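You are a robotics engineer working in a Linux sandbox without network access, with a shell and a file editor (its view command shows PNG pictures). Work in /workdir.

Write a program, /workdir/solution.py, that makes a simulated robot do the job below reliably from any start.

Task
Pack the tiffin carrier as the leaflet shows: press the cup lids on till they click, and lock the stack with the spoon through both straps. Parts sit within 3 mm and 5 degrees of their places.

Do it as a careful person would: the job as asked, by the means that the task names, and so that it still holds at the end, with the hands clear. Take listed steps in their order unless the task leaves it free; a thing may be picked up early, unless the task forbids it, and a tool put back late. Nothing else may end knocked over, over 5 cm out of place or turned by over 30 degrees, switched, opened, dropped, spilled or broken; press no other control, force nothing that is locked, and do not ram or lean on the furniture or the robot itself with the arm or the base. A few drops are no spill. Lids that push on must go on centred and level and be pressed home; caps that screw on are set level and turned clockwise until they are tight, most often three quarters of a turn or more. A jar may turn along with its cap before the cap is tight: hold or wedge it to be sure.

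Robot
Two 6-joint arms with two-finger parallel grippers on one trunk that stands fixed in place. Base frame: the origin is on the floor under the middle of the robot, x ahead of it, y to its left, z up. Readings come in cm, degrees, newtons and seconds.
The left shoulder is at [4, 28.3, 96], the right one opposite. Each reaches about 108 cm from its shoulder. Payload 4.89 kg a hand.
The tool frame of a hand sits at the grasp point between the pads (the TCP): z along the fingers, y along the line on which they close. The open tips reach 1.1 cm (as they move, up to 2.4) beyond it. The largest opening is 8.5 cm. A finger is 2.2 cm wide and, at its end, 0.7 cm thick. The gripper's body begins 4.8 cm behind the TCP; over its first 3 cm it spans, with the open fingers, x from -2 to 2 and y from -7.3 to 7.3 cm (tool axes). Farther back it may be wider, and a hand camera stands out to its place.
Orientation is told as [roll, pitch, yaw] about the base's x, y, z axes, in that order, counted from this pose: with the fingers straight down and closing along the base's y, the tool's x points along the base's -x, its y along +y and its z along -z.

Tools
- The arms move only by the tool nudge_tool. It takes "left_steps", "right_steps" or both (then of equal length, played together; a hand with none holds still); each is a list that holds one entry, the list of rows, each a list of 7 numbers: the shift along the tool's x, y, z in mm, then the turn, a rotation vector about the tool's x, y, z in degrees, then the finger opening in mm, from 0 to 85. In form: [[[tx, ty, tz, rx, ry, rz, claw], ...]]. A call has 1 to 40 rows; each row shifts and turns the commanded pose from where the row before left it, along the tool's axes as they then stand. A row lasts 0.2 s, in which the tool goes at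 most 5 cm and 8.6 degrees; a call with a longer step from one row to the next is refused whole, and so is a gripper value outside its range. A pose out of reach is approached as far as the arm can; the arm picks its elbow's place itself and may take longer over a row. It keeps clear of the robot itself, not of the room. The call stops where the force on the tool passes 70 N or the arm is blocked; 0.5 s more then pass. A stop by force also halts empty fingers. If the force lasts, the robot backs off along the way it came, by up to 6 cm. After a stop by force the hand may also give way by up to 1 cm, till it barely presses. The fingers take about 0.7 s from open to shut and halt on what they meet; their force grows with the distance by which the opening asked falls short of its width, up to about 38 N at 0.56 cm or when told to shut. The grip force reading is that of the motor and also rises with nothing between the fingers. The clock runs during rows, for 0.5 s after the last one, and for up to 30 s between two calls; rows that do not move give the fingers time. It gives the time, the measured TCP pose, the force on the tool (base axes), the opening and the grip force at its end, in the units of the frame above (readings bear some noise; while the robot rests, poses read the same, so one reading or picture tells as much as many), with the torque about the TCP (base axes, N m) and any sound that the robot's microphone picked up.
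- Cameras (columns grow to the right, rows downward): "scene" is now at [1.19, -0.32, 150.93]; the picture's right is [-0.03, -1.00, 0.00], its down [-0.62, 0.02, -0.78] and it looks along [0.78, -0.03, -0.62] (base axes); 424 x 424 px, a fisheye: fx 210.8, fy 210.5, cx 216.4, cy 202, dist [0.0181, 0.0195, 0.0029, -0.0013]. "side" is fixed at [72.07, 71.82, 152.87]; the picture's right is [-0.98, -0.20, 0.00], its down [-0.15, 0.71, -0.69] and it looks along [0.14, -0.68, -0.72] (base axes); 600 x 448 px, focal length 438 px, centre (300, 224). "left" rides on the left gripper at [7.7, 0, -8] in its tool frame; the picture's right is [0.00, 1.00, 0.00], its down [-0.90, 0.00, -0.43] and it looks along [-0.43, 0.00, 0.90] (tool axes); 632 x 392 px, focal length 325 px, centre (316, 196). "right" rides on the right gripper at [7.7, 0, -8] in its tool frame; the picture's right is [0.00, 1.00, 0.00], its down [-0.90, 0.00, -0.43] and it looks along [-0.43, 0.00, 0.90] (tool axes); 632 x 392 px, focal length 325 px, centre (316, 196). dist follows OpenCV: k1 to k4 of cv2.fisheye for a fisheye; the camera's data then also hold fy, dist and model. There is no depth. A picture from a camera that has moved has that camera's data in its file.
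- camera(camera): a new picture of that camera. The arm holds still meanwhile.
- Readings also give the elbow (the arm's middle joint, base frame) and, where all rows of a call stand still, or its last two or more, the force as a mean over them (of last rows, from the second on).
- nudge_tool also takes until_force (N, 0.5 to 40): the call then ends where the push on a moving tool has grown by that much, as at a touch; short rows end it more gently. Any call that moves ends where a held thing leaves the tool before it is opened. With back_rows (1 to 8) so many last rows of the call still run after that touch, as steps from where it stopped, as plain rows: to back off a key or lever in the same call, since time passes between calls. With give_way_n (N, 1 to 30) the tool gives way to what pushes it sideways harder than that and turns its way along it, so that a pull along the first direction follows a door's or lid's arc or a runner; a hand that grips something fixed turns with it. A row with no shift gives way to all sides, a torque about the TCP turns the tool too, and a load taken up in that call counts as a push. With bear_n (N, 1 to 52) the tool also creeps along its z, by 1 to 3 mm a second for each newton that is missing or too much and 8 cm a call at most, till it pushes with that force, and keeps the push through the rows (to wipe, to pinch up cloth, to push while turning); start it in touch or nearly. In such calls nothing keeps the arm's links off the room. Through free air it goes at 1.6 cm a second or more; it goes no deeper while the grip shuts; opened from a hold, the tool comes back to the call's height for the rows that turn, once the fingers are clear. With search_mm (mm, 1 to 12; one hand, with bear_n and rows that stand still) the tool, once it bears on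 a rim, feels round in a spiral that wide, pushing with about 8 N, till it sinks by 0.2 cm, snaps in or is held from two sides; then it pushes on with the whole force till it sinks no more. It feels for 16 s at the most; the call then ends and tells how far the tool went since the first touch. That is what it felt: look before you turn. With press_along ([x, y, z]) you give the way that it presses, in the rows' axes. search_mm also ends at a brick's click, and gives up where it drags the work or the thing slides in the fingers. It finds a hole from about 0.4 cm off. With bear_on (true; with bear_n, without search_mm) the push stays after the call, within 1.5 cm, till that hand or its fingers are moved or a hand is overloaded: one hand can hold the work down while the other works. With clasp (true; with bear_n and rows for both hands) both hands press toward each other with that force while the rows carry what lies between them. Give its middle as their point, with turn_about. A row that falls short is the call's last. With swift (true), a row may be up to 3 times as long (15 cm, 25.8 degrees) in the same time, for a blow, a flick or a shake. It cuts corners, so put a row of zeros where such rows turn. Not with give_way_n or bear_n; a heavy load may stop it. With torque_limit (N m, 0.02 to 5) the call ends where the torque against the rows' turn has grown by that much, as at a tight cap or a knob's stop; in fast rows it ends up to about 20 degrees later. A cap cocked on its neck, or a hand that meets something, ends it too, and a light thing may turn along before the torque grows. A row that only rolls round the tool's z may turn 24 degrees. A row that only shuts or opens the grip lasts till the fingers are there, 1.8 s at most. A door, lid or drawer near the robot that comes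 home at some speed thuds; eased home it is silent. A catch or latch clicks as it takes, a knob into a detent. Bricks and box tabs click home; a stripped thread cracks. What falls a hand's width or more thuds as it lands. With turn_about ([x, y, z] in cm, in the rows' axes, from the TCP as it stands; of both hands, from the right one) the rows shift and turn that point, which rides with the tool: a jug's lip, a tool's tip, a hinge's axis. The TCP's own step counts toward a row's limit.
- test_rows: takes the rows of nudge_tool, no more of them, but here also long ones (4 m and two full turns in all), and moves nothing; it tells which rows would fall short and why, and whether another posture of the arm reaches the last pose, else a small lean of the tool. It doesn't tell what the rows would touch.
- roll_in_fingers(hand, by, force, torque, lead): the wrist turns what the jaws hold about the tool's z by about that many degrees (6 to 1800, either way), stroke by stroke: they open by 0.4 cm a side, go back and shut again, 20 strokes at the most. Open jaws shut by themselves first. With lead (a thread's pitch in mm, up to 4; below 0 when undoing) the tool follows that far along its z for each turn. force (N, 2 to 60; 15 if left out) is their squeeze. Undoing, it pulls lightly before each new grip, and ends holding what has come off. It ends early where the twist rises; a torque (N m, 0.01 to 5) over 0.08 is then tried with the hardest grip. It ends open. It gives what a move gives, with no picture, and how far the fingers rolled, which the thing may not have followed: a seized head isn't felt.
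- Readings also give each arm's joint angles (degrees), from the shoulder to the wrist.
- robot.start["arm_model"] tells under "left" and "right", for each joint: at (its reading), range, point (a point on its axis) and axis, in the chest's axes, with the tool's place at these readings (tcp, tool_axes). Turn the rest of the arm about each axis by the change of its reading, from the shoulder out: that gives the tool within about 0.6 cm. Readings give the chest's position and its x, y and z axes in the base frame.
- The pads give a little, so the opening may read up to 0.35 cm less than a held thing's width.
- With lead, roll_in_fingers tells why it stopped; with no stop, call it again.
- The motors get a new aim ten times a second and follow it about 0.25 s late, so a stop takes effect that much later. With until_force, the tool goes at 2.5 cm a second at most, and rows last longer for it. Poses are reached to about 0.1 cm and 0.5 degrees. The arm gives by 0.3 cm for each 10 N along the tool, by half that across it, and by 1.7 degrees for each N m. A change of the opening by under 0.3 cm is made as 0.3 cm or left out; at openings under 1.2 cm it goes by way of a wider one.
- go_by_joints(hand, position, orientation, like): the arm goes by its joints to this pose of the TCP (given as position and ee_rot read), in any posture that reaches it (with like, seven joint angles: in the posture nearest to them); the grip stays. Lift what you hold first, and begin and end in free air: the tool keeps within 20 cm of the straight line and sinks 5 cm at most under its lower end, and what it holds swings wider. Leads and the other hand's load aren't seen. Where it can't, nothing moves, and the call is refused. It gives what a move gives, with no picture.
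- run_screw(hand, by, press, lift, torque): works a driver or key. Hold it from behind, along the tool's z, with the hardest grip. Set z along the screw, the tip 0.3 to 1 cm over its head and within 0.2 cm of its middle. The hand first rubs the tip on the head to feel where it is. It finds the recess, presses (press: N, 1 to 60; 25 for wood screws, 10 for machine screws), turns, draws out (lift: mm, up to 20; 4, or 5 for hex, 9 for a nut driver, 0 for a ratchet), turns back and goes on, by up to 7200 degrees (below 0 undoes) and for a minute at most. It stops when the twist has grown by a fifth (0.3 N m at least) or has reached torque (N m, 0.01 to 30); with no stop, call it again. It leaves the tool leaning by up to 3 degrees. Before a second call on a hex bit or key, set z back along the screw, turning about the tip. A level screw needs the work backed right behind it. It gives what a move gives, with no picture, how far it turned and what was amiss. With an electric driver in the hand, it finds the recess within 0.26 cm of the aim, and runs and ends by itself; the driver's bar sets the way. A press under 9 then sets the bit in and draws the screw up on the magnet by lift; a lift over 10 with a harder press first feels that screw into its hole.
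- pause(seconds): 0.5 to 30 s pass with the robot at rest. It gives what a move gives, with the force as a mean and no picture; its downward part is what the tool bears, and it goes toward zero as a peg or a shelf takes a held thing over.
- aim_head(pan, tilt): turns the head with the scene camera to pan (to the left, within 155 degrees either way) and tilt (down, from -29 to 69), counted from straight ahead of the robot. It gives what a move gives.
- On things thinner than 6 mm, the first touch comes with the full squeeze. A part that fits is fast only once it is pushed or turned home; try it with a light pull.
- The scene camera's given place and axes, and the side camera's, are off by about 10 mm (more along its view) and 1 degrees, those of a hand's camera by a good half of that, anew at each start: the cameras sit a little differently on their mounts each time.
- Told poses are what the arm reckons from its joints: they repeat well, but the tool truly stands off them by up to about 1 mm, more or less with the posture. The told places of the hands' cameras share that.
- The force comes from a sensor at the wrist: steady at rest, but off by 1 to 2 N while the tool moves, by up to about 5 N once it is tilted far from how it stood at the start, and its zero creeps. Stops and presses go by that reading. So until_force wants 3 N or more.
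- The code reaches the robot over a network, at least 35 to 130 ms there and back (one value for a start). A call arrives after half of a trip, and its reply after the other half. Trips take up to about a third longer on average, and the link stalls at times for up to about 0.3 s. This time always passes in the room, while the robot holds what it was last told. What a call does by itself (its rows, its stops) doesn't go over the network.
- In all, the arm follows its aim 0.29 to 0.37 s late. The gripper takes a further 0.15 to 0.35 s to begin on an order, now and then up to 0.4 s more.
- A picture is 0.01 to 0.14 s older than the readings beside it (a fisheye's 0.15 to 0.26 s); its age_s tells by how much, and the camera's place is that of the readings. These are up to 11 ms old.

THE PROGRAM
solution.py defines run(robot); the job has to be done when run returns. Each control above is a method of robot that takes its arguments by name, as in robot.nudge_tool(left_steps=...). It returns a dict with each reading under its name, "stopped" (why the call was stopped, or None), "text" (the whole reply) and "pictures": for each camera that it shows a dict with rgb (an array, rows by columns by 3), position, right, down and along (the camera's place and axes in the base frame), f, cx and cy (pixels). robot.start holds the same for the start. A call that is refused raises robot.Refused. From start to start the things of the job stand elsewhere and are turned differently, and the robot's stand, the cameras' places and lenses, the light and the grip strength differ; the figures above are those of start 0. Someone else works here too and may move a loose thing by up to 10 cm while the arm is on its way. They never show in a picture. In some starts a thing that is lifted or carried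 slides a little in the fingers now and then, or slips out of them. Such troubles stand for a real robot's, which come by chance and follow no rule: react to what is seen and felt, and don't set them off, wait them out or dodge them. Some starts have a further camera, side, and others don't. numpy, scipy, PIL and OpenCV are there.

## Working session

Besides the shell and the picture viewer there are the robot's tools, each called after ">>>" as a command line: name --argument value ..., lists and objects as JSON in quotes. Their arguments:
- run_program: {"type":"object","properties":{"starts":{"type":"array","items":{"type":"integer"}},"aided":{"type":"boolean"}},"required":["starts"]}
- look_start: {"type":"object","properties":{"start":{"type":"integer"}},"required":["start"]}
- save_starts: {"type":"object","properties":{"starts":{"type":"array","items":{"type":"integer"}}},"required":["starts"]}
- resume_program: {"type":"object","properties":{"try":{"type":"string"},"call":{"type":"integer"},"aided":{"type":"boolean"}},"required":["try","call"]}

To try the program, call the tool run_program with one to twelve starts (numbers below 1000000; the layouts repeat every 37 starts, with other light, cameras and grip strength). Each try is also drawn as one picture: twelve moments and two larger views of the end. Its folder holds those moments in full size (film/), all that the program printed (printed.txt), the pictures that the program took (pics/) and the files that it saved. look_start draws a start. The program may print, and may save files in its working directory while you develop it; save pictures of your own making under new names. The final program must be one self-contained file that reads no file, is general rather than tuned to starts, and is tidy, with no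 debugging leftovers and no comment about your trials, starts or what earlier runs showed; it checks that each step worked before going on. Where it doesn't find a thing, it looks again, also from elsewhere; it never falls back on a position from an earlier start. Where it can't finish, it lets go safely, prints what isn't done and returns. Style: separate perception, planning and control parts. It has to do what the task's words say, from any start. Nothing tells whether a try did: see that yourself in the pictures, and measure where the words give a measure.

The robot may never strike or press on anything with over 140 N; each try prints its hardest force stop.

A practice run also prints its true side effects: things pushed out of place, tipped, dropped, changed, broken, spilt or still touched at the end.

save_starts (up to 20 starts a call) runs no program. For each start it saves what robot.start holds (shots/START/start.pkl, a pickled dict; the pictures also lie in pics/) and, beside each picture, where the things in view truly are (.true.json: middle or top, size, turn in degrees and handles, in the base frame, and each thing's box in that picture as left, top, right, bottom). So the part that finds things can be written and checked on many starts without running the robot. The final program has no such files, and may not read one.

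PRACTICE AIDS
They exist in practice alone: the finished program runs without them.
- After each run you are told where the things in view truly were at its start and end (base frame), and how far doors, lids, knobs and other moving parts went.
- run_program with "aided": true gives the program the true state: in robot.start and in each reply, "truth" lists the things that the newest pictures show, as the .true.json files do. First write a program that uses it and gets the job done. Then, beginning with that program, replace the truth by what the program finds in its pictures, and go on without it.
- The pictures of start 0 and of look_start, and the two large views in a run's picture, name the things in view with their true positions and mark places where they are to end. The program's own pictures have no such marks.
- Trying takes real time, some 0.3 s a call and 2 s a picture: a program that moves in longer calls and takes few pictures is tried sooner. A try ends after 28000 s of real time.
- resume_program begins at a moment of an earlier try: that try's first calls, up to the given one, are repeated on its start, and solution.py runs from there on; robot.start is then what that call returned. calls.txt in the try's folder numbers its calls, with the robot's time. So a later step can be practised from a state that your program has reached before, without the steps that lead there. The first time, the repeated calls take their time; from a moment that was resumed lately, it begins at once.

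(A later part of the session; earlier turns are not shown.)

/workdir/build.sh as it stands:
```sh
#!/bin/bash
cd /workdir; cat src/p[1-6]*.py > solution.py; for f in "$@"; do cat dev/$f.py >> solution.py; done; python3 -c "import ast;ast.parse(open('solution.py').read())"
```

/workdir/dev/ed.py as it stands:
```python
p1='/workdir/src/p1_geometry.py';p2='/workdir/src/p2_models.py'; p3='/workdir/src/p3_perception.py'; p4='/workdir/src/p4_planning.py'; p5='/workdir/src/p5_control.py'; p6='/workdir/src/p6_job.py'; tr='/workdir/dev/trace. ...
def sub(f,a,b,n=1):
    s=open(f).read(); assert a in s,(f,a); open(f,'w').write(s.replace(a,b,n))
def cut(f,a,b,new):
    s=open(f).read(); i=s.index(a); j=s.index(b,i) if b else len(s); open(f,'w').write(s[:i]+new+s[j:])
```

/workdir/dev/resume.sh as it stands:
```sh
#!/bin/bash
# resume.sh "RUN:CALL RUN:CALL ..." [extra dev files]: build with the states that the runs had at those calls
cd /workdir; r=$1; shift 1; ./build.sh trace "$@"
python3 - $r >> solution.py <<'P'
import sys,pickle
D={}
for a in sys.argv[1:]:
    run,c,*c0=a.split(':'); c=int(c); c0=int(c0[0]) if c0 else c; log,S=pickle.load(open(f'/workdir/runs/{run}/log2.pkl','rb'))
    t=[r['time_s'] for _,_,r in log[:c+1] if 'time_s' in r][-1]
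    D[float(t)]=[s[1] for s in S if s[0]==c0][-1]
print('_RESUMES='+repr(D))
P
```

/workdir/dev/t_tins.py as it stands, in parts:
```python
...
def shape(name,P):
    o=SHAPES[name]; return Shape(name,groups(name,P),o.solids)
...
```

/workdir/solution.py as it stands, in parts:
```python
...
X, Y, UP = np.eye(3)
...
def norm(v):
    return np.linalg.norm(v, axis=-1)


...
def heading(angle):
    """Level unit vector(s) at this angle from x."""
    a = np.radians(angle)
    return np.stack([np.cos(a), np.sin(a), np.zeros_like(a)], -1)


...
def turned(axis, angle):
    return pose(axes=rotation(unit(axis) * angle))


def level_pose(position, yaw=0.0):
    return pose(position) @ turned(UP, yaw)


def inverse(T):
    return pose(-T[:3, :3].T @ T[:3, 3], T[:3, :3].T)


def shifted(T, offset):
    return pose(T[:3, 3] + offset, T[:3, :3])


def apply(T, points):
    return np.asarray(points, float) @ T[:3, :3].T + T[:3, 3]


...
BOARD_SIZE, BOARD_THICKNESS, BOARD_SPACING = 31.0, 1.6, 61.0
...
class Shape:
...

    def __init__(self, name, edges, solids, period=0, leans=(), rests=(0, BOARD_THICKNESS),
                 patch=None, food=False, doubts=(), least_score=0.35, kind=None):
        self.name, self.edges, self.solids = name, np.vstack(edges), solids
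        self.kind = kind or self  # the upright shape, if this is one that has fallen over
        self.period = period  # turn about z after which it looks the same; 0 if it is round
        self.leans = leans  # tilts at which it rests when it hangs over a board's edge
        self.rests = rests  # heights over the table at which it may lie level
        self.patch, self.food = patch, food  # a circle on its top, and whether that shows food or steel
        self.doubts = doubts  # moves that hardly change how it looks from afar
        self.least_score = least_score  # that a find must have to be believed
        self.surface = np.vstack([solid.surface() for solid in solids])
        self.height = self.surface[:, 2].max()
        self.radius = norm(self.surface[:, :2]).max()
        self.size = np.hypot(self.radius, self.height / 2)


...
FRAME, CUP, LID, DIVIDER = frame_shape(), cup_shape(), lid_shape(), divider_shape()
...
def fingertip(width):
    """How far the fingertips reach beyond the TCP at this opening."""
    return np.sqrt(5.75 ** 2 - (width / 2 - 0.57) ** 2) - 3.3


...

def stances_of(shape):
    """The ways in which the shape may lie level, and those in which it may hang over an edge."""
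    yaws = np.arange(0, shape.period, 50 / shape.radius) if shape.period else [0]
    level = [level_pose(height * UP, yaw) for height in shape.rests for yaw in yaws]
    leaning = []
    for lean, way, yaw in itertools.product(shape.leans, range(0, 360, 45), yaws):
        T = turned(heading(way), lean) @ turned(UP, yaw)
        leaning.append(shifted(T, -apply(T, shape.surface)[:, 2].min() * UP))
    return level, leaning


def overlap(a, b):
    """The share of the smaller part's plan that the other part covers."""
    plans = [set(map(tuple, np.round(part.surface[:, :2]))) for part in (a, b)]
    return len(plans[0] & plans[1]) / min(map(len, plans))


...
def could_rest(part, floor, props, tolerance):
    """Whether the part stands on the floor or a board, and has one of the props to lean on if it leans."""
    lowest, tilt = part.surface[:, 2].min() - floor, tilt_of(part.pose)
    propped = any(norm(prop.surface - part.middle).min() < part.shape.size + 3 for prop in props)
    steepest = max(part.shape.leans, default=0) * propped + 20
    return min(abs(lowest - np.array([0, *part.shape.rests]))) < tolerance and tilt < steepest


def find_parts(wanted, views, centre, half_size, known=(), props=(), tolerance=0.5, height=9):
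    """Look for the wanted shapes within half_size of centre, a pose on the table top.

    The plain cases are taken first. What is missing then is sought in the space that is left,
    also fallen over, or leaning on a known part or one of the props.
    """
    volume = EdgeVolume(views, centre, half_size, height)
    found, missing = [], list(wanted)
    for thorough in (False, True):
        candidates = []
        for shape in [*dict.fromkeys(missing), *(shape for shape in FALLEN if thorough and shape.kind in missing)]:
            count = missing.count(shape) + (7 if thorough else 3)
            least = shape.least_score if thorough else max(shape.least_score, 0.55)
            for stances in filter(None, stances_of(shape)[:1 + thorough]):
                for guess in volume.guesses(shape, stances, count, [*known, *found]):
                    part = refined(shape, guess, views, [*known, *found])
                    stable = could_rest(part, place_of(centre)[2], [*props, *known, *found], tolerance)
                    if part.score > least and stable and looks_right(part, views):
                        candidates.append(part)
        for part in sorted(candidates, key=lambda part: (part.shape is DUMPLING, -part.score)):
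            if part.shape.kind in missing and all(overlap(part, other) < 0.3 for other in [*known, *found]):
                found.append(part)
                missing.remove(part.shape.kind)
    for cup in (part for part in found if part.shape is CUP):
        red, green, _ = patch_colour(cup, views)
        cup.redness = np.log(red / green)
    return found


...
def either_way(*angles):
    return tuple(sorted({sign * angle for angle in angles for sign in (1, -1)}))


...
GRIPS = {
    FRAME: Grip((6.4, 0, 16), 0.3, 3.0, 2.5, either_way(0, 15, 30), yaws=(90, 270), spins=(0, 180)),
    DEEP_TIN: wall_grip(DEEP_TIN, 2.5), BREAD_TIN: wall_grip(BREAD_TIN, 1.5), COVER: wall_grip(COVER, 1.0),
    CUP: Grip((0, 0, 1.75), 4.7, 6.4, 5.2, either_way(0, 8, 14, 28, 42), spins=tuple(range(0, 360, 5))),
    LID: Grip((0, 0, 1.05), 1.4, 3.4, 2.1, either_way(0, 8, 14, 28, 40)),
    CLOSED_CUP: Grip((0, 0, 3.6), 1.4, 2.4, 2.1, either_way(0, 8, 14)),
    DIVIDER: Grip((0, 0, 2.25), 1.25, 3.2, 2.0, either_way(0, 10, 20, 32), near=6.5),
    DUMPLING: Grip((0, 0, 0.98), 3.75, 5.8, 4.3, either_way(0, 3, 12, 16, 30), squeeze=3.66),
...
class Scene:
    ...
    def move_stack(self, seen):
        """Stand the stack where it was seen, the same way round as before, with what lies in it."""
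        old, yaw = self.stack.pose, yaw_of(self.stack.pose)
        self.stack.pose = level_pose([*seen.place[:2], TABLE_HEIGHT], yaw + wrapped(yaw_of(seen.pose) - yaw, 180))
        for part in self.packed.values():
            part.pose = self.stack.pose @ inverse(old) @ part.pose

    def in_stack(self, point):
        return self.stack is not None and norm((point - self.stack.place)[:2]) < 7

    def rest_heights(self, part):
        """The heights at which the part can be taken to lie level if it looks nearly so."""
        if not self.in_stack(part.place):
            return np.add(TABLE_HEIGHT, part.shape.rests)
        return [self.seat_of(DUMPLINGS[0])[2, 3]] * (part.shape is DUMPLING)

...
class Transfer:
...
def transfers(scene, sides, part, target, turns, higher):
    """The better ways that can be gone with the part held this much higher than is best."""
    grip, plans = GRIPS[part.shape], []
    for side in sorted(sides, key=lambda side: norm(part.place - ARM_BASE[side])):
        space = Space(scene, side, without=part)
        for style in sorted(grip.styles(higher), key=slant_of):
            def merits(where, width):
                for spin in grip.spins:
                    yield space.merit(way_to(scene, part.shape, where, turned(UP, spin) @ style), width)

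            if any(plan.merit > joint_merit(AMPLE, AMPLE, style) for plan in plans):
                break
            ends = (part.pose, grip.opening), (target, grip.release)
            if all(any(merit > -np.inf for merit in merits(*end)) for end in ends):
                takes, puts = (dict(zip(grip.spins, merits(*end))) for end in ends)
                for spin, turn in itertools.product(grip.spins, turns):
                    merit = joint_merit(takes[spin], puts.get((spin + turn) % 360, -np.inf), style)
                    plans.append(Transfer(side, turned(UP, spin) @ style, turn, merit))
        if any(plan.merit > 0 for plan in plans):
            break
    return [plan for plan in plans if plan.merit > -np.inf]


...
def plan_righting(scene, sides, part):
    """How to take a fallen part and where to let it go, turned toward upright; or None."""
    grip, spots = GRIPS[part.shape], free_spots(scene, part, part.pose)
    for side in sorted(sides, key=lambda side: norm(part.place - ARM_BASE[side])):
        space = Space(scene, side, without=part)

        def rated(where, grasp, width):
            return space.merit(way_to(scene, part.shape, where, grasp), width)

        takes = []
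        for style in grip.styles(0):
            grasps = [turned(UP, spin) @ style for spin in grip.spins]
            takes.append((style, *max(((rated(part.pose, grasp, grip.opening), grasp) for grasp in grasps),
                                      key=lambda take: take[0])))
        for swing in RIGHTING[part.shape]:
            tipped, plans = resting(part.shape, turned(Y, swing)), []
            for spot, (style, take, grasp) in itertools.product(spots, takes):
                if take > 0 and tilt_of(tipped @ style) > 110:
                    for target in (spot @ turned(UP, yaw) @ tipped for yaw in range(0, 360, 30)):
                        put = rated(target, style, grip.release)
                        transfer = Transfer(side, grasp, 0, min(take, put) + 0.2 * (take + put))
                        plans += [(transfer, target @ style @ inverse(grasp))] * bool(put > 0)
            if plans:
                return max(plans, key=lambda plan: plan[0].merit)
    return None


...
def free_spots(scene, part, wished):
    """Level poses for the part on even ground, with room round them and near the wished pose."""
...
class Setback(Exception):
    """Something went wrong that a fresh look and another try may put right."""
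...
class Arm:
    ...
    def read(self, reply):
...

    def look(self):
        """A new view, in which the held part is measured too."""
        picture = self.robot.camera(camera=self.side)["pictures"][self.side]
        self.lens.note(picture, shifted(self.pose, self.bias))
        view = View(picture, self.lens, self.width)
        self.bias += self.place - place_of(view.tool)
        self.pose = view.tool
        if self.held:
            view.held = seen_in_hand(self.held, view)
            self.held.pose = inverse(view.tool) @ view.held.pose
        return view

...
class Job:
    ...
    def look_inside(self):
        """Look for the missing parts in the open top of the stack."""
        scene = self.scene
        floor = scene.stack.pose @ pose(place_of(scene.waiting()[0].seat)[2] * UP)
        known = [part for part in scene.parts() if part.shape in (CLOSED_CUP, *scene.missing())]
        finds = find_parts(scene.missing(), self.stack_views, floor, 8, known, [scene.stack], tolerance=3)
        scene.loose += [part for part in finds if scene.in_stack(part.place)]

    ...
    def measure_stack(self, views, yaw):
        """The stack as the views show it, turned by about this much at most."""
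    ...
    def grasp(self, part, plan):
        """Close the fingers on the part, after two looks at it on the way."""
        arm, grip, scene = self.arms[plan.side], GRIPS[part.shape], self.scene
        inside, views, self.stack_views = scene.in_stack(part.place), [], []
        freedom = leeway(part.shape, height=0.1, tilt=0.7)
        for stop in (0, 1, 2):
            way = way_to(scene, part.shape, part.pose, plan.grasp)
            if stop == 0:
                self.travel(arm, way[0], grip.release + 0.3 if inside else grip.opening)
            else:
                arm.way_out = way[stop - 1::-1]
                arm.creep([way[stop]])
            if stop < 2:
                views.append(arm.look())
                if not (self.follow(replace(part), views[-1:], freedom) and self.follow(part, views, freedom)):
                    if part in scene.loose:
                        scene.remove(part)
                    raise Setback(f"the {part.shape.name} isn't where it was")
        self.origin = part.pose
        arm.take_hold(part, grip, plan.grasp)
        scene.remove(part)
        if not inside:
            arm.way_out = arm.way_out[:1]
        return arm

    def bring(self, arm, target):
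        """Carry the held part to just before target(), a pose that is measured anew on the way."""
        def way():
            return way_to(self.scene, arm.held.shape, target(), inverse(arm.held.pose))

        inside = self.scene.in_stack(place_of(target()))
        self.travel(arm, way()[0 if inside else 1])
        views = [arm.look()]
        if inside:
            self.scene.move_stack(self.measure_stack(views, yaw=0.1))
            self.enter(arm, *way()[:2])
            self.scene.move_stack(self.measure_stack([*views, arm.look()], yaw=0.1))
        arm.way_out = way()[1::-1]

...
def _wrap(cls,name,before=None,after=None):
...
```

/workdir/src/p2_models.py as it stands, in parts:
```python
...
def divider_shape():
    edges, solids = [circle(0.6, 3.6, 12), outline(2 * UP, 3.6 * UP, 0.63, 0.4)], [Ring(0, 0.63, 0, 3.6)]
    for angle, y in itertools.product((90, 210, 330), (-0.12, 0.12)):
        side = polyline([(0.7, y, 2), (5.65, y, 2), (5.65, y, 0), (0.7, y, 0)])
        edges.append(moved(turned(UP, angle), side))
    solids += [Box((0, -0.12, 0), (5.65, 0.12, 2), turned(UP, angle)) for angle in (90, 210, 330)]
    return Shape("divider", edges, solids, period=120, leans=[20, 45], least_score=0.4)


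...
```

View /workdir/pics/m1.png

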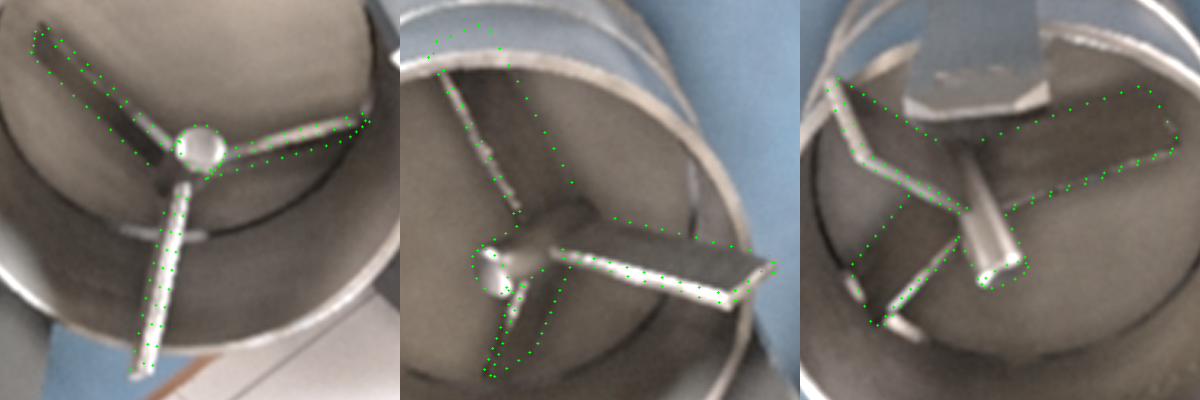

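```bash
cd /workdir; cat > /tmp/e3.py <<'E'
exec(open('/workdir/dev/ed.py').read())
sub(p2,'period=120, leans=[20, 45], least_score=0.4)','period=120, leans=[20], hangs=[-50, -40, 40, 50], least_score=0.4)')
sub(p2,'period=0, leans=(), rests=(0, BOARD_THICKNESS),','period=0, leans=(), hangs=(), rests=(0, BOARD_THICKNESS),')
sub(p2,'''        self.rests = rests  #''','''        self.hangs = hangs  # tilts about its x at which it rests in a tin when it is caught on the rim
        self.rests = rests  #''')
cut(p3,'def stances_of(shape):','def overlap(a, b):','''def stances_of(shape):
    """The ways in which the shape may lie level, hang over a board's edge, and be caught on a tin's rim."""
    def grounded(T):
        return shifted(T, -apply(T, shape.surface)[:, 2].min() * UP)

    yaws = np.arange(0, shape.period, 50 / shape.radius) if shape.period else [0]
    return ([level_pose(height * UP, yaw) for height in shape.rests for yaw in yaws],
            [grounded(turned(heading(way), lean) @ turned(UP, yaw))
             for lean in shape.leans for way in range(0, 360, 45) for yaw in yaws],
            [grounded(turned(UP, yaw) @ turned(X, tilt)) for tilt in shape.hangs for yaw in range(0, 360, 9)])


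''')
sub(p3,'steepest = max(part.shape.leans, default=0) * propped + 20','steepest = max([0, *part.shape.leans, *part.shape.hangs]) * propped + 20')
sub(p3,'known=(), props=(), tolerance=0.5, height=9):','known=(), props=(), tolerance=0.5, height=9, in_tin=False):')
sub(p3,'stances_of(shape)[:1 + thorough])','stances_of(shape)[:1 + thorough * (1 + in_tin)])')
sub(p6,'[scene.stack], tolerance=3)','[scene.stack], tolerance=3, in_tin=True)')
sub(p4,'either_way(0, 10, 20, 32), near=6.5)','either_way(0, 10, 20, 32, 45), near=6.5)')
sub(p4,'''    def rest_heights(self, part):''','''    def opening_for(self, part):
        """How wide the fingers are on their way to a part. There is little room in the stack."""
        grip = GRIPS[part.shape]
        return grip.release + 0.3 if self.in_stack(part.place) else grip.opening

    def rest_heights(self, part):''')
sub(p4,'ends = (part.pose, grip.opening), (target, grip.release)','ends = (part.pose, scene.opening_for(part)), (target, grip.release)')
sub(p4,'rated(part.pose, grasp, grip.opening), grasp) for grasp in grasps),','rated(part.pose, grasp, opening), grasp) for grasp in grasps),')
sub(p4,'''    grip, spots = GRIPS[part.shape], free_spots(scene, part, part.pose)
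''','''    grip, opening, spots = GRIPS[part.shape], scene.opening_for(part), free_spots(scene, part, part.pose)
''')
sub(p6,'grip.release + 0.3 if inside else grip.opening)','scene.opening_for(part))')
sub(p5,'''    def look(self):''','''    def slide(self):
        """How far the held part has slid at the fingertips since they closed on it."""
        tips = fingertip(self.width) * UP
        return norm(apply(self.held.pose @ inverse(self.as_taken), tips) - tips)

    def look(self):''')
sub(p6,'''        if inside:
            self.scene.move_stack(self.measure_stack(views, yaw=0.1))
''','''        if inside:
            if arm.slide() > 0.7:
                raise Setback(f"the {arm.held.shape.name} has slid in the fingers")
            self.scene.move_stack(self.measure_stack(views, yaw=0.1))
''')
E
python3 /tmp/e3.py; dev/resume.sh "056_start122:375:352" stop4; python3 - <<'E'
s=open('/workdir/solution.py').read()
s+='''
def _drop(j,r,m,robot):
    j.scene.loose=[p for p in j.scene.loose if p.shape is not DIVIDER]; j.doubtful=[j.arms['right'].place]; j.busy=j.arms['right']
_wrap(Job,'__init__',after=_drop)
_MAXSTOCK=3
'''
open('/workdir/solution.py','w').write(s)
E
```

```text
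(no output)
```

>>> resume_program --try "056_start122" --call 375 --aided true

```text
start 122: the program ran to its end; ended at 1159 s after 117 calls; force stops 0; side effects: none; picture: runs/057_start122/film.png
truly, at the start (base frame, cm): tiffin frame middle [77.2, -4.2, 83.2], turned 178.0 degrees; deep tiffin tin middle [68.1, 16.8, 78.6], turned -148.0 degrees; tiffin cover middle [68.4, 41.1, 76.6], turned 17.0 degrees; flatbread tin middle [93.8, 42.5, 77.2], turned 160.0 degrees; relish cup middle [66.0, -21.5, 77.1], turned 90.0 degrees; tiffin divider middle [78.5, -48.1, 77.6], turned 44.0 degrees; fried dumpling middle [80.9, -21.0, 77.4], turned 90.0 degrees; relish cup middle [66.1, -45.9, 77.1], turned 132.0 degrees; deep tiffin tin middle [85.1, 12.2, 78.6], turned 166.0 degrees; fried dumpling middle [80.9, -27.8, 77.4], turned 130.0 degrees; tiffin handle middle [87.5, -26.5, 79.1], turned -90.0 degrees; relish cup middle [64.6, -37.8, 77.1], turned 94.0 degrees; fried dumpling middle [89.6, -46.0, 77.4], turned 53.0 degrees; locking spoon middle [93.3, -29.9, 76.7], turned -90.0 degrees; relish cup lid middle [73.7, -21.5, 76.7], turned 90.0 degrees; relish cup lid middle [71.3, -28.9, 76.7], turned 127.0 degrees
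truly, at the end (base frame, cm): tiffin frame middle [70.5, -3.5, 83.2], turned 92.0 degrees; deep tiffin tin middle [70.6, -3.5, 77.4], turned 151.0 degrees; tiffin cover middle [68.4, 41.1, 76.6], turned 17.0 degrees; flatbread tin middle [93.8, 42.5, 77.2], turned 160.0 degrees; relish cup middle [73.7, -3.3, 76.4], turned 87.0 degrees; tiffin divider middle [69.8, -4.7, 82.2], turned 149.0 degrees; fried dumpling middle [71.9, -6.1, 82.4], turned -11.0 degrees; relish cup middle [69.0, -0.8, 76.4], turned 88.0 degrees; deep tiffin tin middle [70.5, -3.5, 82.9], turned 144.0 degrees; fried dumpling middle [80.9, -27.8, 77.4], turned 130.0 degrees; tiffin handle middle [87.5, -26.5, 79.1], turned -90.0 degrees; relish cup middle [69.1, -6.2, 76.4], turned 166.0 degrees; fried dumpling middle [89.6, -46.0, 77.4], turned 53.0 degrees; locking spoon middle [93.3, -29.9, 76.7], turned -90.0 degrees; relish cup lid middle [69.0, -0.8, 78.6], turned 25.0 degrees; relish cup lid middle [73.7, -3.3, 78.6], turned 169.0 degrees
Setback: the dumpling won't go down.
Stopped: dev stop. Not done: divider, dumpling 1, dumpling 2, dumpling 3, flatbread tin, cover, handle, spoon
```

```bash
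cd /workdir; cat runs/057_start122/out.txt | cut -c1-170
```

```text
[6]    stack 3 stack s0.47 tilt 0.0/0 err [0.12 0.03 0.15] yaw -0.8
[6] look over [70.7  -3.27 99.3 ] ['divider']
[17]    now missing ['divider'] flatbread tin s0.57 tilt 15.2/15 err [ 0.02 -0.43  0.21]
[17] look over [79.52 -3.41 74.  ] ['divider']
[27]    now missing ['divider'] flatbread tin s0.57 tilt 15.2/15 err [ 0.02 -0.43  0.21]
[27]   stock
[27] PICK divider [69.04 -1.53 82.62] left slant 45 merit -0.36 t=27 sim=948
[34]    follow 2 True divider s0.40 tilt 45.2/45 err [-0.16  0.87  1.03] yaw -9.2 raw s0.40 z 82.53 t 45.2
[41]    held divider s0.50 tilt 0.4/1 err [ 0.13 -0.03 -0.06] yaw 2.1 moved [-0.05  0.05 -0.    0.    0.   -0.53]
[41]    stack 1 stack s0.43 tilt 0.0/0 err [ 0.08 -0.01  0.16] yaw -0.8
[44]    held divider s0.58 tilt 0.4/2 err [ 0.1   0.05 -0.01] yaw 2.1 moved [ 0.01 -0.01  0.    0.    0.    0.11]
[44]    stack 2 stack s0.47 tilt 0.0/0 err [ 0.11 -0.04  0.17] yaw -0.8
[49]    lowered -0.02 miss [ 0.03 -0.03 -0.02] F [0.4 1.3 1.7] w 1.27
[59]    stack 3 stack s0.50 tilt 0.0/0 err [ 0.14 -0.01  0.15] yaw -0.8
[59]   SEAT divider s0.51 off [-0.04 -0.07  0.02] tilt 1.0 yaw -2.0 misfit 0.41 true [ 0.04 -0.01  0.  ] 0
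[59]   stock
[59] PICK dumpling [ 80.9  -20.91  75.6 ] right slant 12 merit 0.32 t=60 sim=1036
[66]    follow 2 True dumpling s0.67 tilt 0.0/0 err [0.03 0.01 0.  ] raw s0.70 z 75.65 t 0.0
[76]    held dumpling s0.67 tilt 0.0/0 err [ 0.03 -0.01  0.04] moved [ 0.  0. -0. -0. -0.  0.]
[76]    stack 1 stack s0.54 tilt 0.0/0 err [-0.01  0.03  0.21] yaw -0.7
[78]    REPLY stopped in row 33 (right hand): the held thing left the tool; the commanded pose is now the measured one 
[80]    held dumpling s0.67 tilt 0.0/0 err [0.11 0.1  3.71] moved [ 0. -0.  0.  0. -0.  0.]
[80]    stack 2 stack s0.53 tilt 0.0/0 err [-0.01  0.02  0.14] yaw -0.7
[82]    lowered 0.90 miss [-0.    0.03  0.9 ] F [-0.51 -0.28  2.72] w 3.67
[84]    held dumpling s0.67 tilt 0.0/32 err [ 0.15 -0.16  1.14] moved [ 0.  0. -0. -0. -0. -0.]
Setback: the dumpling won't go down.
[89]    held dumpling s0.67 tilt 0.2 at [ 80.96 -20.99  79.11] moved [ 0. -0. -0.  0.  0. -0.]
[92]    lowered -0.02 miss [ 0.01 -0.02 -0.02] F [-0.12 -0.21  1.95] w 3.65
[103]    stack 3 stack s0.51 tilt 0.0/0 err [0.05 0.03 0.14] yaw -0.6
[103]   SEAT divider s0.54 off [ 0.01 -0.1   0.03] tilt 1.0 yaw -1.8 misfit 0.36 true [ 0.04 -0.01  0.  ] 0
[103] look over [72.   -5.85 85.09] []
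[114]    now missing [] dumpling s0.67 tilt 0.3 at [ 80.95 -21.    75.58]
[114]   stock
Stopped: dev stop. Not done: divider, dumpling 1, dumpling 2, dumpling 3, flatbread tin, cover, handle, spoon
[117] END t=101 cpu=18 sim=1159
```

```bash
cd /workdir; wc -l src/*; cat src/p6_job.py
```

```text
   119 src/p1_geometry.py
   371 src/p2_models.py
   506 src/p3_perception.py
   488 src/p4_planning.py
   176 src/p5_control.py
   521 src/p6_job.py
  2181 total


# ======================================================================================
# The job
# ======================================================================================

class Unfinished(Exception):
    """The job can't go on."""


PARKED = {"left": pose([42, 40, 108], FINGERS_DOWN), "right": pose([42, -40, 108], FINGERS_DOWN)}
ATTEMPTS = 10
CLOSE_ENOUGH = 0.65  # share of the allowed error above which a part is put right


class Job:
    def __init__(self, robot):
        self.robot = robot
        self.arms = {side: Arm(robot, side) for side in ARM_BASE}
        self.ready = []  # the sides whose cameras are calibrated
        self.busy = None  # the arm that moved last
        self.scene = None
        self.doubtful = []  # spots that need another look
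        self.origin = None  # the pose from which a part was last picked up
        self.stack_views = []  # of the stack as it is now; none if it has been touched since
        self.stack_lost = False

    # ---- moving about

    def travel(self, arm, goal, opening=None):
        """Take the hand through free air, with the other one out of its way."""
        for other in self.arms.values():
            if other is not arm and norm(other.place - place_of(PARKED[other.side])) > 2:
                self.route(other, PARKED[other.side], WIDE_OPEN)
        self.route(arm, goal, opening)

    def route(self, arm, goal, opening):
        self.busy = arm
        arm.withdraw()
        corners = plan_route(Space(self.scene, arm.side), arm.pose, goal, max(arm.width, opening or 0), arm.held)
        if corners is None:
            raise NoWay("there is no clear way")
        if opening is not None:
            arm.claw = opening
        arm.move(corners)

    def nearest_arm(self, point):
        return self.arms[min(self.ready, key=lambda side: norm(point - ARM_BASE[side]))]

    def look_round(self, arm, target, distance, rolls):
        """Views of the target from several sides."""
        if posture(arm.side, arm.pose).roll * (rolls[-1] - rolls[0]) > 0:
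            rolls = rolls[::-1]
        opening, views = None if arm.held else WIDE_OPEN, []
        for roll in rolls:
            tool = plan_view(Space(self.scene, arm.side), target, distance, roll, opening or arm.width, arm.held)
            if tool is not None:
                with contextlib.suppress(NoWay):
                    self.travel(arm, tool, opening)
                    views.append(arm.look())
        if len(views) < 2:
            raise NoWay("the camera can't get there")
        return views

    # ---- finding the parts

    def locate_boards(self):
        pictures = [picture for name, picture in self.robot.start["pictures"].items() if name != "side"]
        for pan in (0, 40, -40, None):
            boards = find_boards(pictures)
            if min(board.score for board in boards) > 0.1:
                return boards
            if pan is not None:
                self.robot.aim_head(pan=pan, tilt=42)
                pictures.append(self.robot.camera(camera="scene")["pictures"]["scene"])
        raise Unfinished("the boards with the parts can't be seen")

    def survey(self):
        """Look over both boards and the gap between them, and calibrate the cameras on the way."""
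        self.scene = scene = Scene(self.locate_boards())
        self.origin = scene.table
        gap_views = []
        for board, shapes, half_size in zip(scene.boards, (SMALL_PARTS, TINS), (32, 36)):
            arm = self.arms[min(ARM_BASE, key=lambda side: norm(board.place - ARM_BASE[side]))]
            views = self.look_round(arm, board.middle, half_size + 6, range(-150, 151, 60))
            way = np.sign(posture(arm.side, arm.pose).roll)
            views += self.look_round(arm, place_of(scene.table), half_size + 6, (80 * way, -20 * way))
            gap_views += views[-2:]
            if arm.side not in self.ready:
                calibrate_by_pads(views)
                calibrate_by_board(views, board)
                plain = [shape for shape in shapes if shape in (CUP, HANDLE, *TINS)]
                calibrate(views, find_parts(plain, views, board.pose, half_size, tolerance=1.5))
            found = find_parts(shapes, views, board.pose, half_size, scene.loose, [board])
            if arm.side not in self.ready:
                calibrate(views, [part for part in found if part.shape is not DUMPLING], 0.2)
                self.ready.append(arm.side)
            scene.loose += found
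            for part in found:
                self.follow(part, views, leeway(part.shape), 0.2)
            for seen in find_parts([board.shape], views, board.pose, 24, height=2):
                board.pose = level_pose([*seen.place[:2], TABLE_HEIGHT], yaw_of(seen.pose))
        scene.loose += find_parts([FRAME], gap_views, scene.table, 26, scene.parts())

    def look_over(self, spot, turn):
        """Check the parts round a spot on the table, and look there for those that are missing."""
        scene = self.scene
        centre = level_pose([*spot[:2], TABLE_HEIGHT], yaw_of(scene.table))
        views = self.look_round(self.nearest_arm(spot), place_of(centre), 34, np.arange(-140, 141, 70) + turn)
        for part in [part for part in scene.loose if norm((part.place - spot)[:2]) < 14]:
            if not self.follow(part, views, leeway(part.shape)):
                scene.remove(part)
        if scene.missing():
            scene.loose += find_parts(scene.missing(), views, centre, 22, scene.parts(), scene.boards)

    def look_inside(self):
        """Look for the missing parts in the open top of the stack."""
        scene = self.scene
        floor = scene.stack.pose @ pose(place_of(scene.waiting()[0].seat)[2] * UP)
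        known = [part for part in scene.parts() if part.shape in (CLOSED_CUP, *scene.missing())]
        finds = find_parts(scene.missing(), self.stack_views, floor, 8, known, [scene.stack], tolerance=3, in_tin=True)
        scene.loose += [part for part in finds if scene.in_stack(part.place)]

    def search(self):
        """Look at the doubtful spots, and then all over the table while a part is missing."""
        scene = self.scene
        while self.doubtful:
            self.look_over(self.doubtful.pop(), 0)
        everywhere = [apply(scene.table, [x, y, 0]) for y in (-42, -22, 0, 22, 42) for x in (-7, 7)]
        everywhere.sort(key=lambda spot: norm(spot - place_of(self.origin)))
        for number, spot in enumerate([place_of(self.origin), *everywhere]):
            if scene.missing():
                with contextlib.suppress(NoWay):
                    self.look_over(spot, 3 * number)
            if scene.missing() and scene.stack and number == 0:
                self.look_inside()
            self.clear_stack()
        if scene.missing():
            raise Unfinished(f"the {scene.missing()[0].name} can't be found")

    def follow(self, part, views, freedom, slack=0.5):
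        """Refine a part's pose from the views; tells whether they bear it out."""
        others = self.scene.parts(without=part)
        seen = fit(part, views, freedom, others, slack)
        if distance_between(seen, part) > 2 * slack:
            seen = fit(seen, views, freedom, others, slack)
        if seen.score < part.shape.least_score - 0.07 or part.shape is DUMPLING and not looks_right(seen, views):
            return False
        level = settled(seen, self.scene.rest_heights(seen))
        if level:
            seen = fit(level, views, leeway(part.shape, height=0.001, tilt=0.01), others, slack=0.2)
        part.pose, part.score = seen.pose, seen.score
        return True

    def measure_stack(self, views, yaw):
        """The stack as the views show it, turned by about this much at most."""
        stack = self.scene.stack
        seen = fit(stack, views, [1.0, 1.0, 0.3, 0.01, 0.01, yaw], self.scene.parts(without=stack))
        if seen.score < 0.33:
            self.stack_lost = True
            raise Setback("the carrier isn't where it was")
        return seen

    def find_stack(self):
        """Look for a stack that has been moved. If it is still the bare frame, that is to be set up anew."""
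        scene = self.scene
        views = self.look_round(self.busy, scene.stack.middle, 34, range(-140, 141, 70))
        finds = find_parts([scene.stack.shape], views, scene.stack.pose, 14, height=scene.stack.shape.height)
        if not finds:
            raise Setback("the carrier can't be found")
        scene.move_stack(finds[0])
        self.stack_lost = False
        if scene.done == [FOOTING] and not scene.packed:
            scene.loose, scene.stack, scene.done = [*scene.loose, scene.stack], None, []

    def inspect(self):
        """Measure the stack and what lies open in it."""
        scene = self.scene
        top = max((part.middle[2] for part in scene.packed.values()), default=scene.stack.middle[2])
        views = self.look_round(self.busy, np.append(scene.stack.place[:2], top), 26, (-115, 0, 115))
        scene.move_stack(self.measure_stack(views, yaw=10.0))
        for part in list(scene.packed.values()):
            if not self.follow(part, views, leeway(part.shape)):
                scene.remove(part)
        handle = scene.packed.get(CROWN)
        if handle and misfit(handle, scene.seat_of(CROWN)) < 2.5:  # it hides the straps that it sits on
            seen = handle.pose
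            scene.move_stack(replace(scene.stack, pose=level_pose(scene.stack.place, yaw_of(seen))))
            handle.pose = seen
        self.stack_views = views

    def take_stock(self):
        """Free the hands and make sure where everything is."""
        if self.stack_lost:
            self.find_stack()
        self.free_hands()
        if self.scene.stack and not self.stack_views:
            self.inspect()
        self.search()
        for part in self.scene.loose:
            if part.shape in FALLEN:
                self.stand_up(part)
                raise Setback(f"the {part.shape.kind.name} had fallen over")

    # ---- handling

    def grasp(self, part, plan):
        """Close the fingers on the part, after two looks at it on the way."""
        arm, grip, scene = self.arms[plan.side], GRIPS[part.shape], self.scene
        inside, views, self.stack_views = scene.in_stack(part.place), [], []
        freedom = leeway(part.shape, height=0.1, tilt=0.7)
        for stop in (0, 1, 2):
            way = way_to(scene, part.shape, part.pose, plan.grasp)
            if stop == 0:
                self.travel(arm, way[0], scene.opening_for(part))
            else:
                arm.way_out = way[stop - 1::-1]
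                arm.creep([way[stop]])
            if stop < 2:
                views.append(arm.look())
                if not (self.follow(replace(part), views[-1:], freedom) and self.follow(part, views, freedom)):
                    if part in scene.loose:
                        scene.remove(part)
                    raise Setback(f"the {part.shape.name} isn't where it was")
        self.origin = part.pose
        arm.take_hold(part, grip, plan.grasp)
        scene.remove(part)
        if not inside:
            arm.way_out = arm.way_out[:1]
        return arm

    def bring(self, arm, target):
        """Carry the held part to just before target(), a pose that is measured anew on the way."""
        def way():
            return way_to(self.scene, arm.held.shape, target(), inverse(arm.held.pose))

        inside = self.scene.in_stack(place_of(target()))
        self.travel(arm, way()[0 if inside else 1])
        views = [arm.look()]
        if inside:
            if arm.slide() > 0.7:
                raise Setback(f"the {arm.held.shape.name} has slid in the fingers")
            self.scene.move_stack(self.measure_stack(views, yaw=0.1))
            self.enter(arm, *way()[:2])
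            self.scene.move_stack(self.measure_stack([*views, arm.look()], yaw=0.1))
        arm.way_out = way()[1::-1]

    def enter(self, arm, outer, near):
        """Go down between the straps; where the part lands on one of them, try a little to the side."""
        for aside in (0, 0.2, -0.2, 0.35, -0.35):
            offset = aside * self.scene.stack.pose[:3, 0]
            arm.way_out = [shifted(outer, offset)]
            arm.creep(arm.way_out)
            if not arm.feel([shifted(near, offset)], 5.0, 0.25):
                return
        raise Setback(f"the {arm.held.shape.name} won't go in between the straps")

    def seat(self, arm, target):
        """Set the held part on its seat; where it comes to rest too high, try a little to the side."""
        def lowered(offset):
            goal = shifted(target @ inverse(arm.held.pose), self.scene.stack.pose[:3, :2] @ offset)
            return arm.lower(goal, seating.rim)

        seating, heights = SEATINGS.get(arm.held.shape, Seating([(0, 0)])), []
        for offset in seating.offsets:
            heights.append(lowered(offset))
            if heights[-1] < max(seating.too_high, min(heights[0] - 0.3, 0.8)):
                return
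            arm.creep([shifted(arm.pose, max(0.35, seating.rim + 0.8 - heights[-1]) * UP)])
            before = arm.held.pose
            arm.look()
            if tilt_of(inverse(before) @ arm.held.pose) > 10:
                raise Setback(f"the {arm.held.shape.name} has swung in the fingers")
        if min(heights) > 0.8:
            raise Setback(f"the {arm.held.shape.name} won't go down")
        lowered(seating.offsets[np.argmin(heights)])

    def put(self, arm, target):
        """Set the held part down at a pose on the table and take the hand away. Gives the part."""
        self.bring(arm, lambda: target)
        arm.lower(target @ inverse(arm.held.pose))
        part = arm.let_go()
        arm.withdraw()
        return part

    def set_down(self, arm, spots):
        """Put the held part at the first of these poses that the hand can get to."""
        for in_hand, spot in itertools.product((arm.held.pose, arm.as_taken), spots):
            arm.held.pose = in_hand
            turn = plan_turn(self.scene, arm.side, arm.held, spot)
            if turn is not None:
                return self.scene.loose.append(self.put(arm, spot @ turned(UP, turn)))
        raise Unfinished(f"there is no free place for the {arm.held.shape.name}")

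    def free_hands(self):
        """Put a held part back where it came from, if it lay level on the table there, or else near by."""
        for arm in self.arms.values():
            arm.withdraw()
            if arm.held:
                spots, place = free_spots(self.scene, arm.held, self.origin), place_of(self.origin)
                if tilt_of(self.origin) < 1 and place[2] < TABLE_HEIGHT + 3 and not self.scene.in_stack(place):
                    spots.insert(0, self.origin)
                self.set_down(arm, spots)

    def shift(self, part, spots):
        """Stand a part level on the first of these spots that it can be taken to."""
        for number, spot in enumerate(spots):
            plan = plan_transfer(self.scene, self.ready, part, spot)
            if plan:
                return self.set_down(self.grasp(part, plan), spots[number:])
        self.scene.remove(part)
        self.origin = part.pose
        raise Setback(f"the hands can't get at the {part.shape.name}")

    def stand_up(self, part):
        """Turn a fallen part toward upright and leave it to be found anew; or take it to where there is room."""
        plan = plan_righting(self.scene, self.ready, part)
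        if plan is None:
            return self.shift(part, free_spots(self.scene, part, self.scene.table))
        transfer, target = plan
        self.origin = self.put(self.grasp(part, transfer), target).pose

    def clear_stack(self):
        """Take out what has dropped into the stack, unless it lies about where it belongs."""
        scene = self.scene
        for part in [part for part in scene.loose if scene.in_stack(part.place)]:
            if part.shape not in (SPOON, *FALLEN) and not scene.adopt(part):
                self.shift(part, free_spots(scene, part, part.pose))
                raise Setback(f"the {part.shape.name} had dropped into the carrier")

    def fetch(self, step, offset=np.eye(4)):
        """Bring a part for the step to just before its seat, or a pose off it. Gives the arm and that pose."""
        def target():
            return scene.seat_of(step) @ offset @ turned(UP, plan.turn)

        scene = self.scene
        for part in scene.candidates(step):
            plan = plan_transfer(scene, self.ready, part, scene.seat_of(step) @ offset)
            if plan:
                arm = self.grasp(part, plan)
                self.bring(arm, target)
                return arm, target()
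        part = scene.candidates(step)[0]
        self.shift(part, free_spots(scene, part, part.pose))
        raise Setback(f"the {part.shape.name} had to be put where it can be gripped")

    def loosen(self, step):
        """Hold a tin that sits badly level over its seat. Lifted right out, it might catch on the straps."""
        scene, tin = self.scene, self.scene.packed[step]
        target = level_pose(place_of(scene.seat_of(step)), yaw_of(tin.pose))
        plan = plan_transfer(scene, self.ready, tin, target, turns=[0])
        if plan is None:
            raise Setback(f"the hands can't get at the {tin.shape.name}")
        arm = self.grasp(tin, plan)
        arm.way_out = way_to(scene, tin.shape, target, plan.grasp)[1::-1]
        arm.creep([shifted(target, (tin.place[2] + 1 - place_of(target)[2]) * UP) @ plan.grasp], force=9.0)
        arm.look()
        return arm, target

    def thread(self, arm, seat, start, end, enough):
        """Slide the held spoon from `start` to `end` short of its seat; tells how far short it stays.

        Where it butts before it is in far enough, it is drawn back and aimed a little differently.
        """
        def at(short):
            return [threading_pose(seat, arm.held, short, *aim)]

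        aim, aims, obstacle = np.zeros(2), [], np.inf
        while True:
            arm.feel(at(start), 4.0, 0.25)
            arm.way_out, free = at(LINED_UP), arm.force
            for short in steps(start, end, 2.6)[1:]:
                if arm.feel(at(short), 3.0, 0.07) or (arm.force - free) @ seat[:3, 0] > 2.5:
                    break
            short = arm.short_of(seat)
            if short < obstacle - 1.2:
                obstacle, aims = short, list(aim + AIMS[1:])
            if short < enough or not aims:
                return short
            aim, start = aims.pop(0), obstacle + 1.1

    def leave_spoon(self, arm, step):
        """Let go of the spoon where it is in the straps."""
        arm.way_out = way_to(self.scene, arm.held.shape, arm.pose @ arm.held.pose, inverse(arm.held.pose))[1::-1]
        self.scene.packed[step] = replace(arm.let_go(), shape=THREADED_SPOON)

    # ---- the steps

    def set_up_frame(self, step):
        """Stand the frame near its site, well within reach. If there is no room for it, make some."""
        scene, frame = self.scene, self.scene.candidates(step)[0]
        spots = free_spots(scene, frame, scene.site)
        if not spots:
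            others = [part for part in scene.loose if part is not frame]
            nearest = min(others, key=lambda part: norm(part.surface - place_of(scene.site)).min())
            return self.shift(nearest, free_spots(scene, nearest, nearest.pose))
        self.shift(frame, spots)
        scene.stack = Part(FRAME, level_pose([*scene.loose.pop().place[:2], TABLE_HEIGHT], yaw_of(scene.site)))
        scene.done.append(step)

    def install(self, step):
        arm, target = self.loosen(step) if step.shape in TINS and step in self.scene.packed else self.fetch(step)
        self.seat(arm, target)
        self.scene.packed[step] = arm.let_go()

    def close_cup(self, step):
        """Press the lid on. That may shift the cup, so lift it by the lid and set it on its seat again."""
        scene = self.scene
        arm, target = self.fetch(step)
        arm.heard = ""
        self.seat(arm, target)
        if not arm.press_till_snap():
            raise Setback("the lid didn't click")
        scene.done.append(step)
        seat = scene.seat_of(step.cup)
        aside = (place_of(arm.pose @ arm.held.pose) - place_of(seat)) * (X + Y)
        arm.as_taken = inverse(arm.pose) @ shifted(seat, aside)
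        arm.held = replace(scene.packed.pop(step.cup), shape=CLOSED_CUP, pose=arm.as_taken)
        arm.creep([shifted(arm.pose, 0.6 * UP)], force=9.0)
        self.seat(arm, seat)
        scene.packed[step.cup] = arm.let_go()

    def start_spoon(self, step):
        """Take the spoon by its stem and thread it till the fingers touch the near strap."""
        arm, target = self.fetch(step, pose(LINED_UP * X))
        arm.creep([target @ inverse(arm.held.pose)])
        arm.look()
        seat = self.scene.seat_of(step)
        if not PAST_TOUCH < self.thread(arm, seat, LINED_UP, PAST_TOUCH - 0.3, THROUGH) < THROUGH + 0.8:
            jammed = arm.feel(arm.way_out, 3.5, 0.15) and arm.short_of(seat) < LINED_UP / 2
            if not jammed:
                raise Setback("the spoon didn't go into the straps")
        self.leave_spoon(arm, step)

    def finish_spoon(self, step):
        """Take the spoon by its bowl and slide it home. If it sags, its tip has missed the far strap."""
        scene, found, seat = self.scene, self.scene.candidates(step)[0], self.scene.seat_of(step)
        scene.remove(found)
        scene.packed[step] = spoon = replace(found, shape=THREADED_SPOON)
        plan = plan_transfer(scene, self.ready, spoon, seat)
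        if plan is None:
            raise Setback("the hands can't get at the spoon")
        arm = self.grasp(spoon, plan)
        along = apply(inverse(spoon.pose), found.place)[0]  # as seen from all round, better than by two looks
        arm.held.pose = arm.held.pose @ pose(along * X)
        try:
            back = THROUGH + 1.5 - arm.short_of(seat)
            if tilt_of(found.pose) > 4 and back > 0:
                arm.feel([shifted(arm.pose, back * found.pose[:3, 0])], 3.5, 0.15)
            self.thread(arm, seat, arm.short_of(seat), 0, PAST_TOUCH)
        finally:
            scene.packed[step] = spoon
            if arm.held:
                self.leave_spoon(arm, step)

    def lock(self, step):
        def threaded():
            return self.scene.candidates(step)[0].place[2] > TABLE_HEIGHT + 10

        if not threaded():
            self.start_spoon(step)
            self.take_stock()
        if threaded():
            self.finish_spoon(step)

    def is_done(self, step, tries):
        """A part that has been put right several times may be farther off, and so may a cup that is still open."""
        if step not in self.scene.packed:
            return step in self.scene.done
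        part = self.scene.packed[step]
        allowed = CLOSE_ENOUGH + 0.15 * max(tries - 1, 0) + 0.5 * (part.shape is CUP)
        return misfit(part, self.scene.seat_of(step)) < allowed

    def complete(self, tier):
        """Work at a group of steps till the pictures show that all of them are done."""
        methods = {FRAME: self.set_up_frame, LID: self.close_cup, SPOON: self.lock}
        tries = dict.fromkeys(tier, 0)
        for _ in range(ATTEMPTS + 2 * len(tier)):
            try:
                self.take_stock()
                step = next((step for step in tier if not self.is_done(step, tries[step])), None)
                if step is None:
                    return self.scene.finish(tier)
                tries[step] += 1
                methods.get(step.shape, self.install)(step)
            except Setback as setback:
                print(f"Setback: {setback}.")
                self.doubtful = [self.busy.place]
        raise Unfinished("too many tries have failed")

    def do(self):
        self.survey()
        for tier in TIERS:
            self.complete(tier)

    def leave(self):
        """Put down what is held, straight below the hand if there is no better place, and take both hands clear."""
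        for _ in range(3):
            with contextlib.suppress(Setback, Unfinished):
                self.free_hands()
        for arm in self.arms.values():
            with contextlib.suppress(Setback):
                if arm.held:
                    arm.way_out = [arm.pose]
                    arm.feel([shifted(arm.pose, (TABLE_HEIGHT - arm.place[2]) * UP)], 3.5, 0.25)
                    arm.let_go()
                self.route(arm, PARKED[arm.side], WIDE_OPEN)


def run(robot):
    job = Job(robot)
    try:
        job.do()
        print("The carrier is packed and locked.")
    except (Setback, Unfinished, robot.Refused) as trouble:
        done = job.scene.done if job.scene else []
        print(f"Stopped: {trouble}. Not done:", ", ".join(step.name for step in STEPS if step not in done))
    if job.scene:
        for step in job.scene.askew:
            print(f"The {step.name} seems to be more than 3 mm or 5 degrees off its place.")
        job.leave()
```

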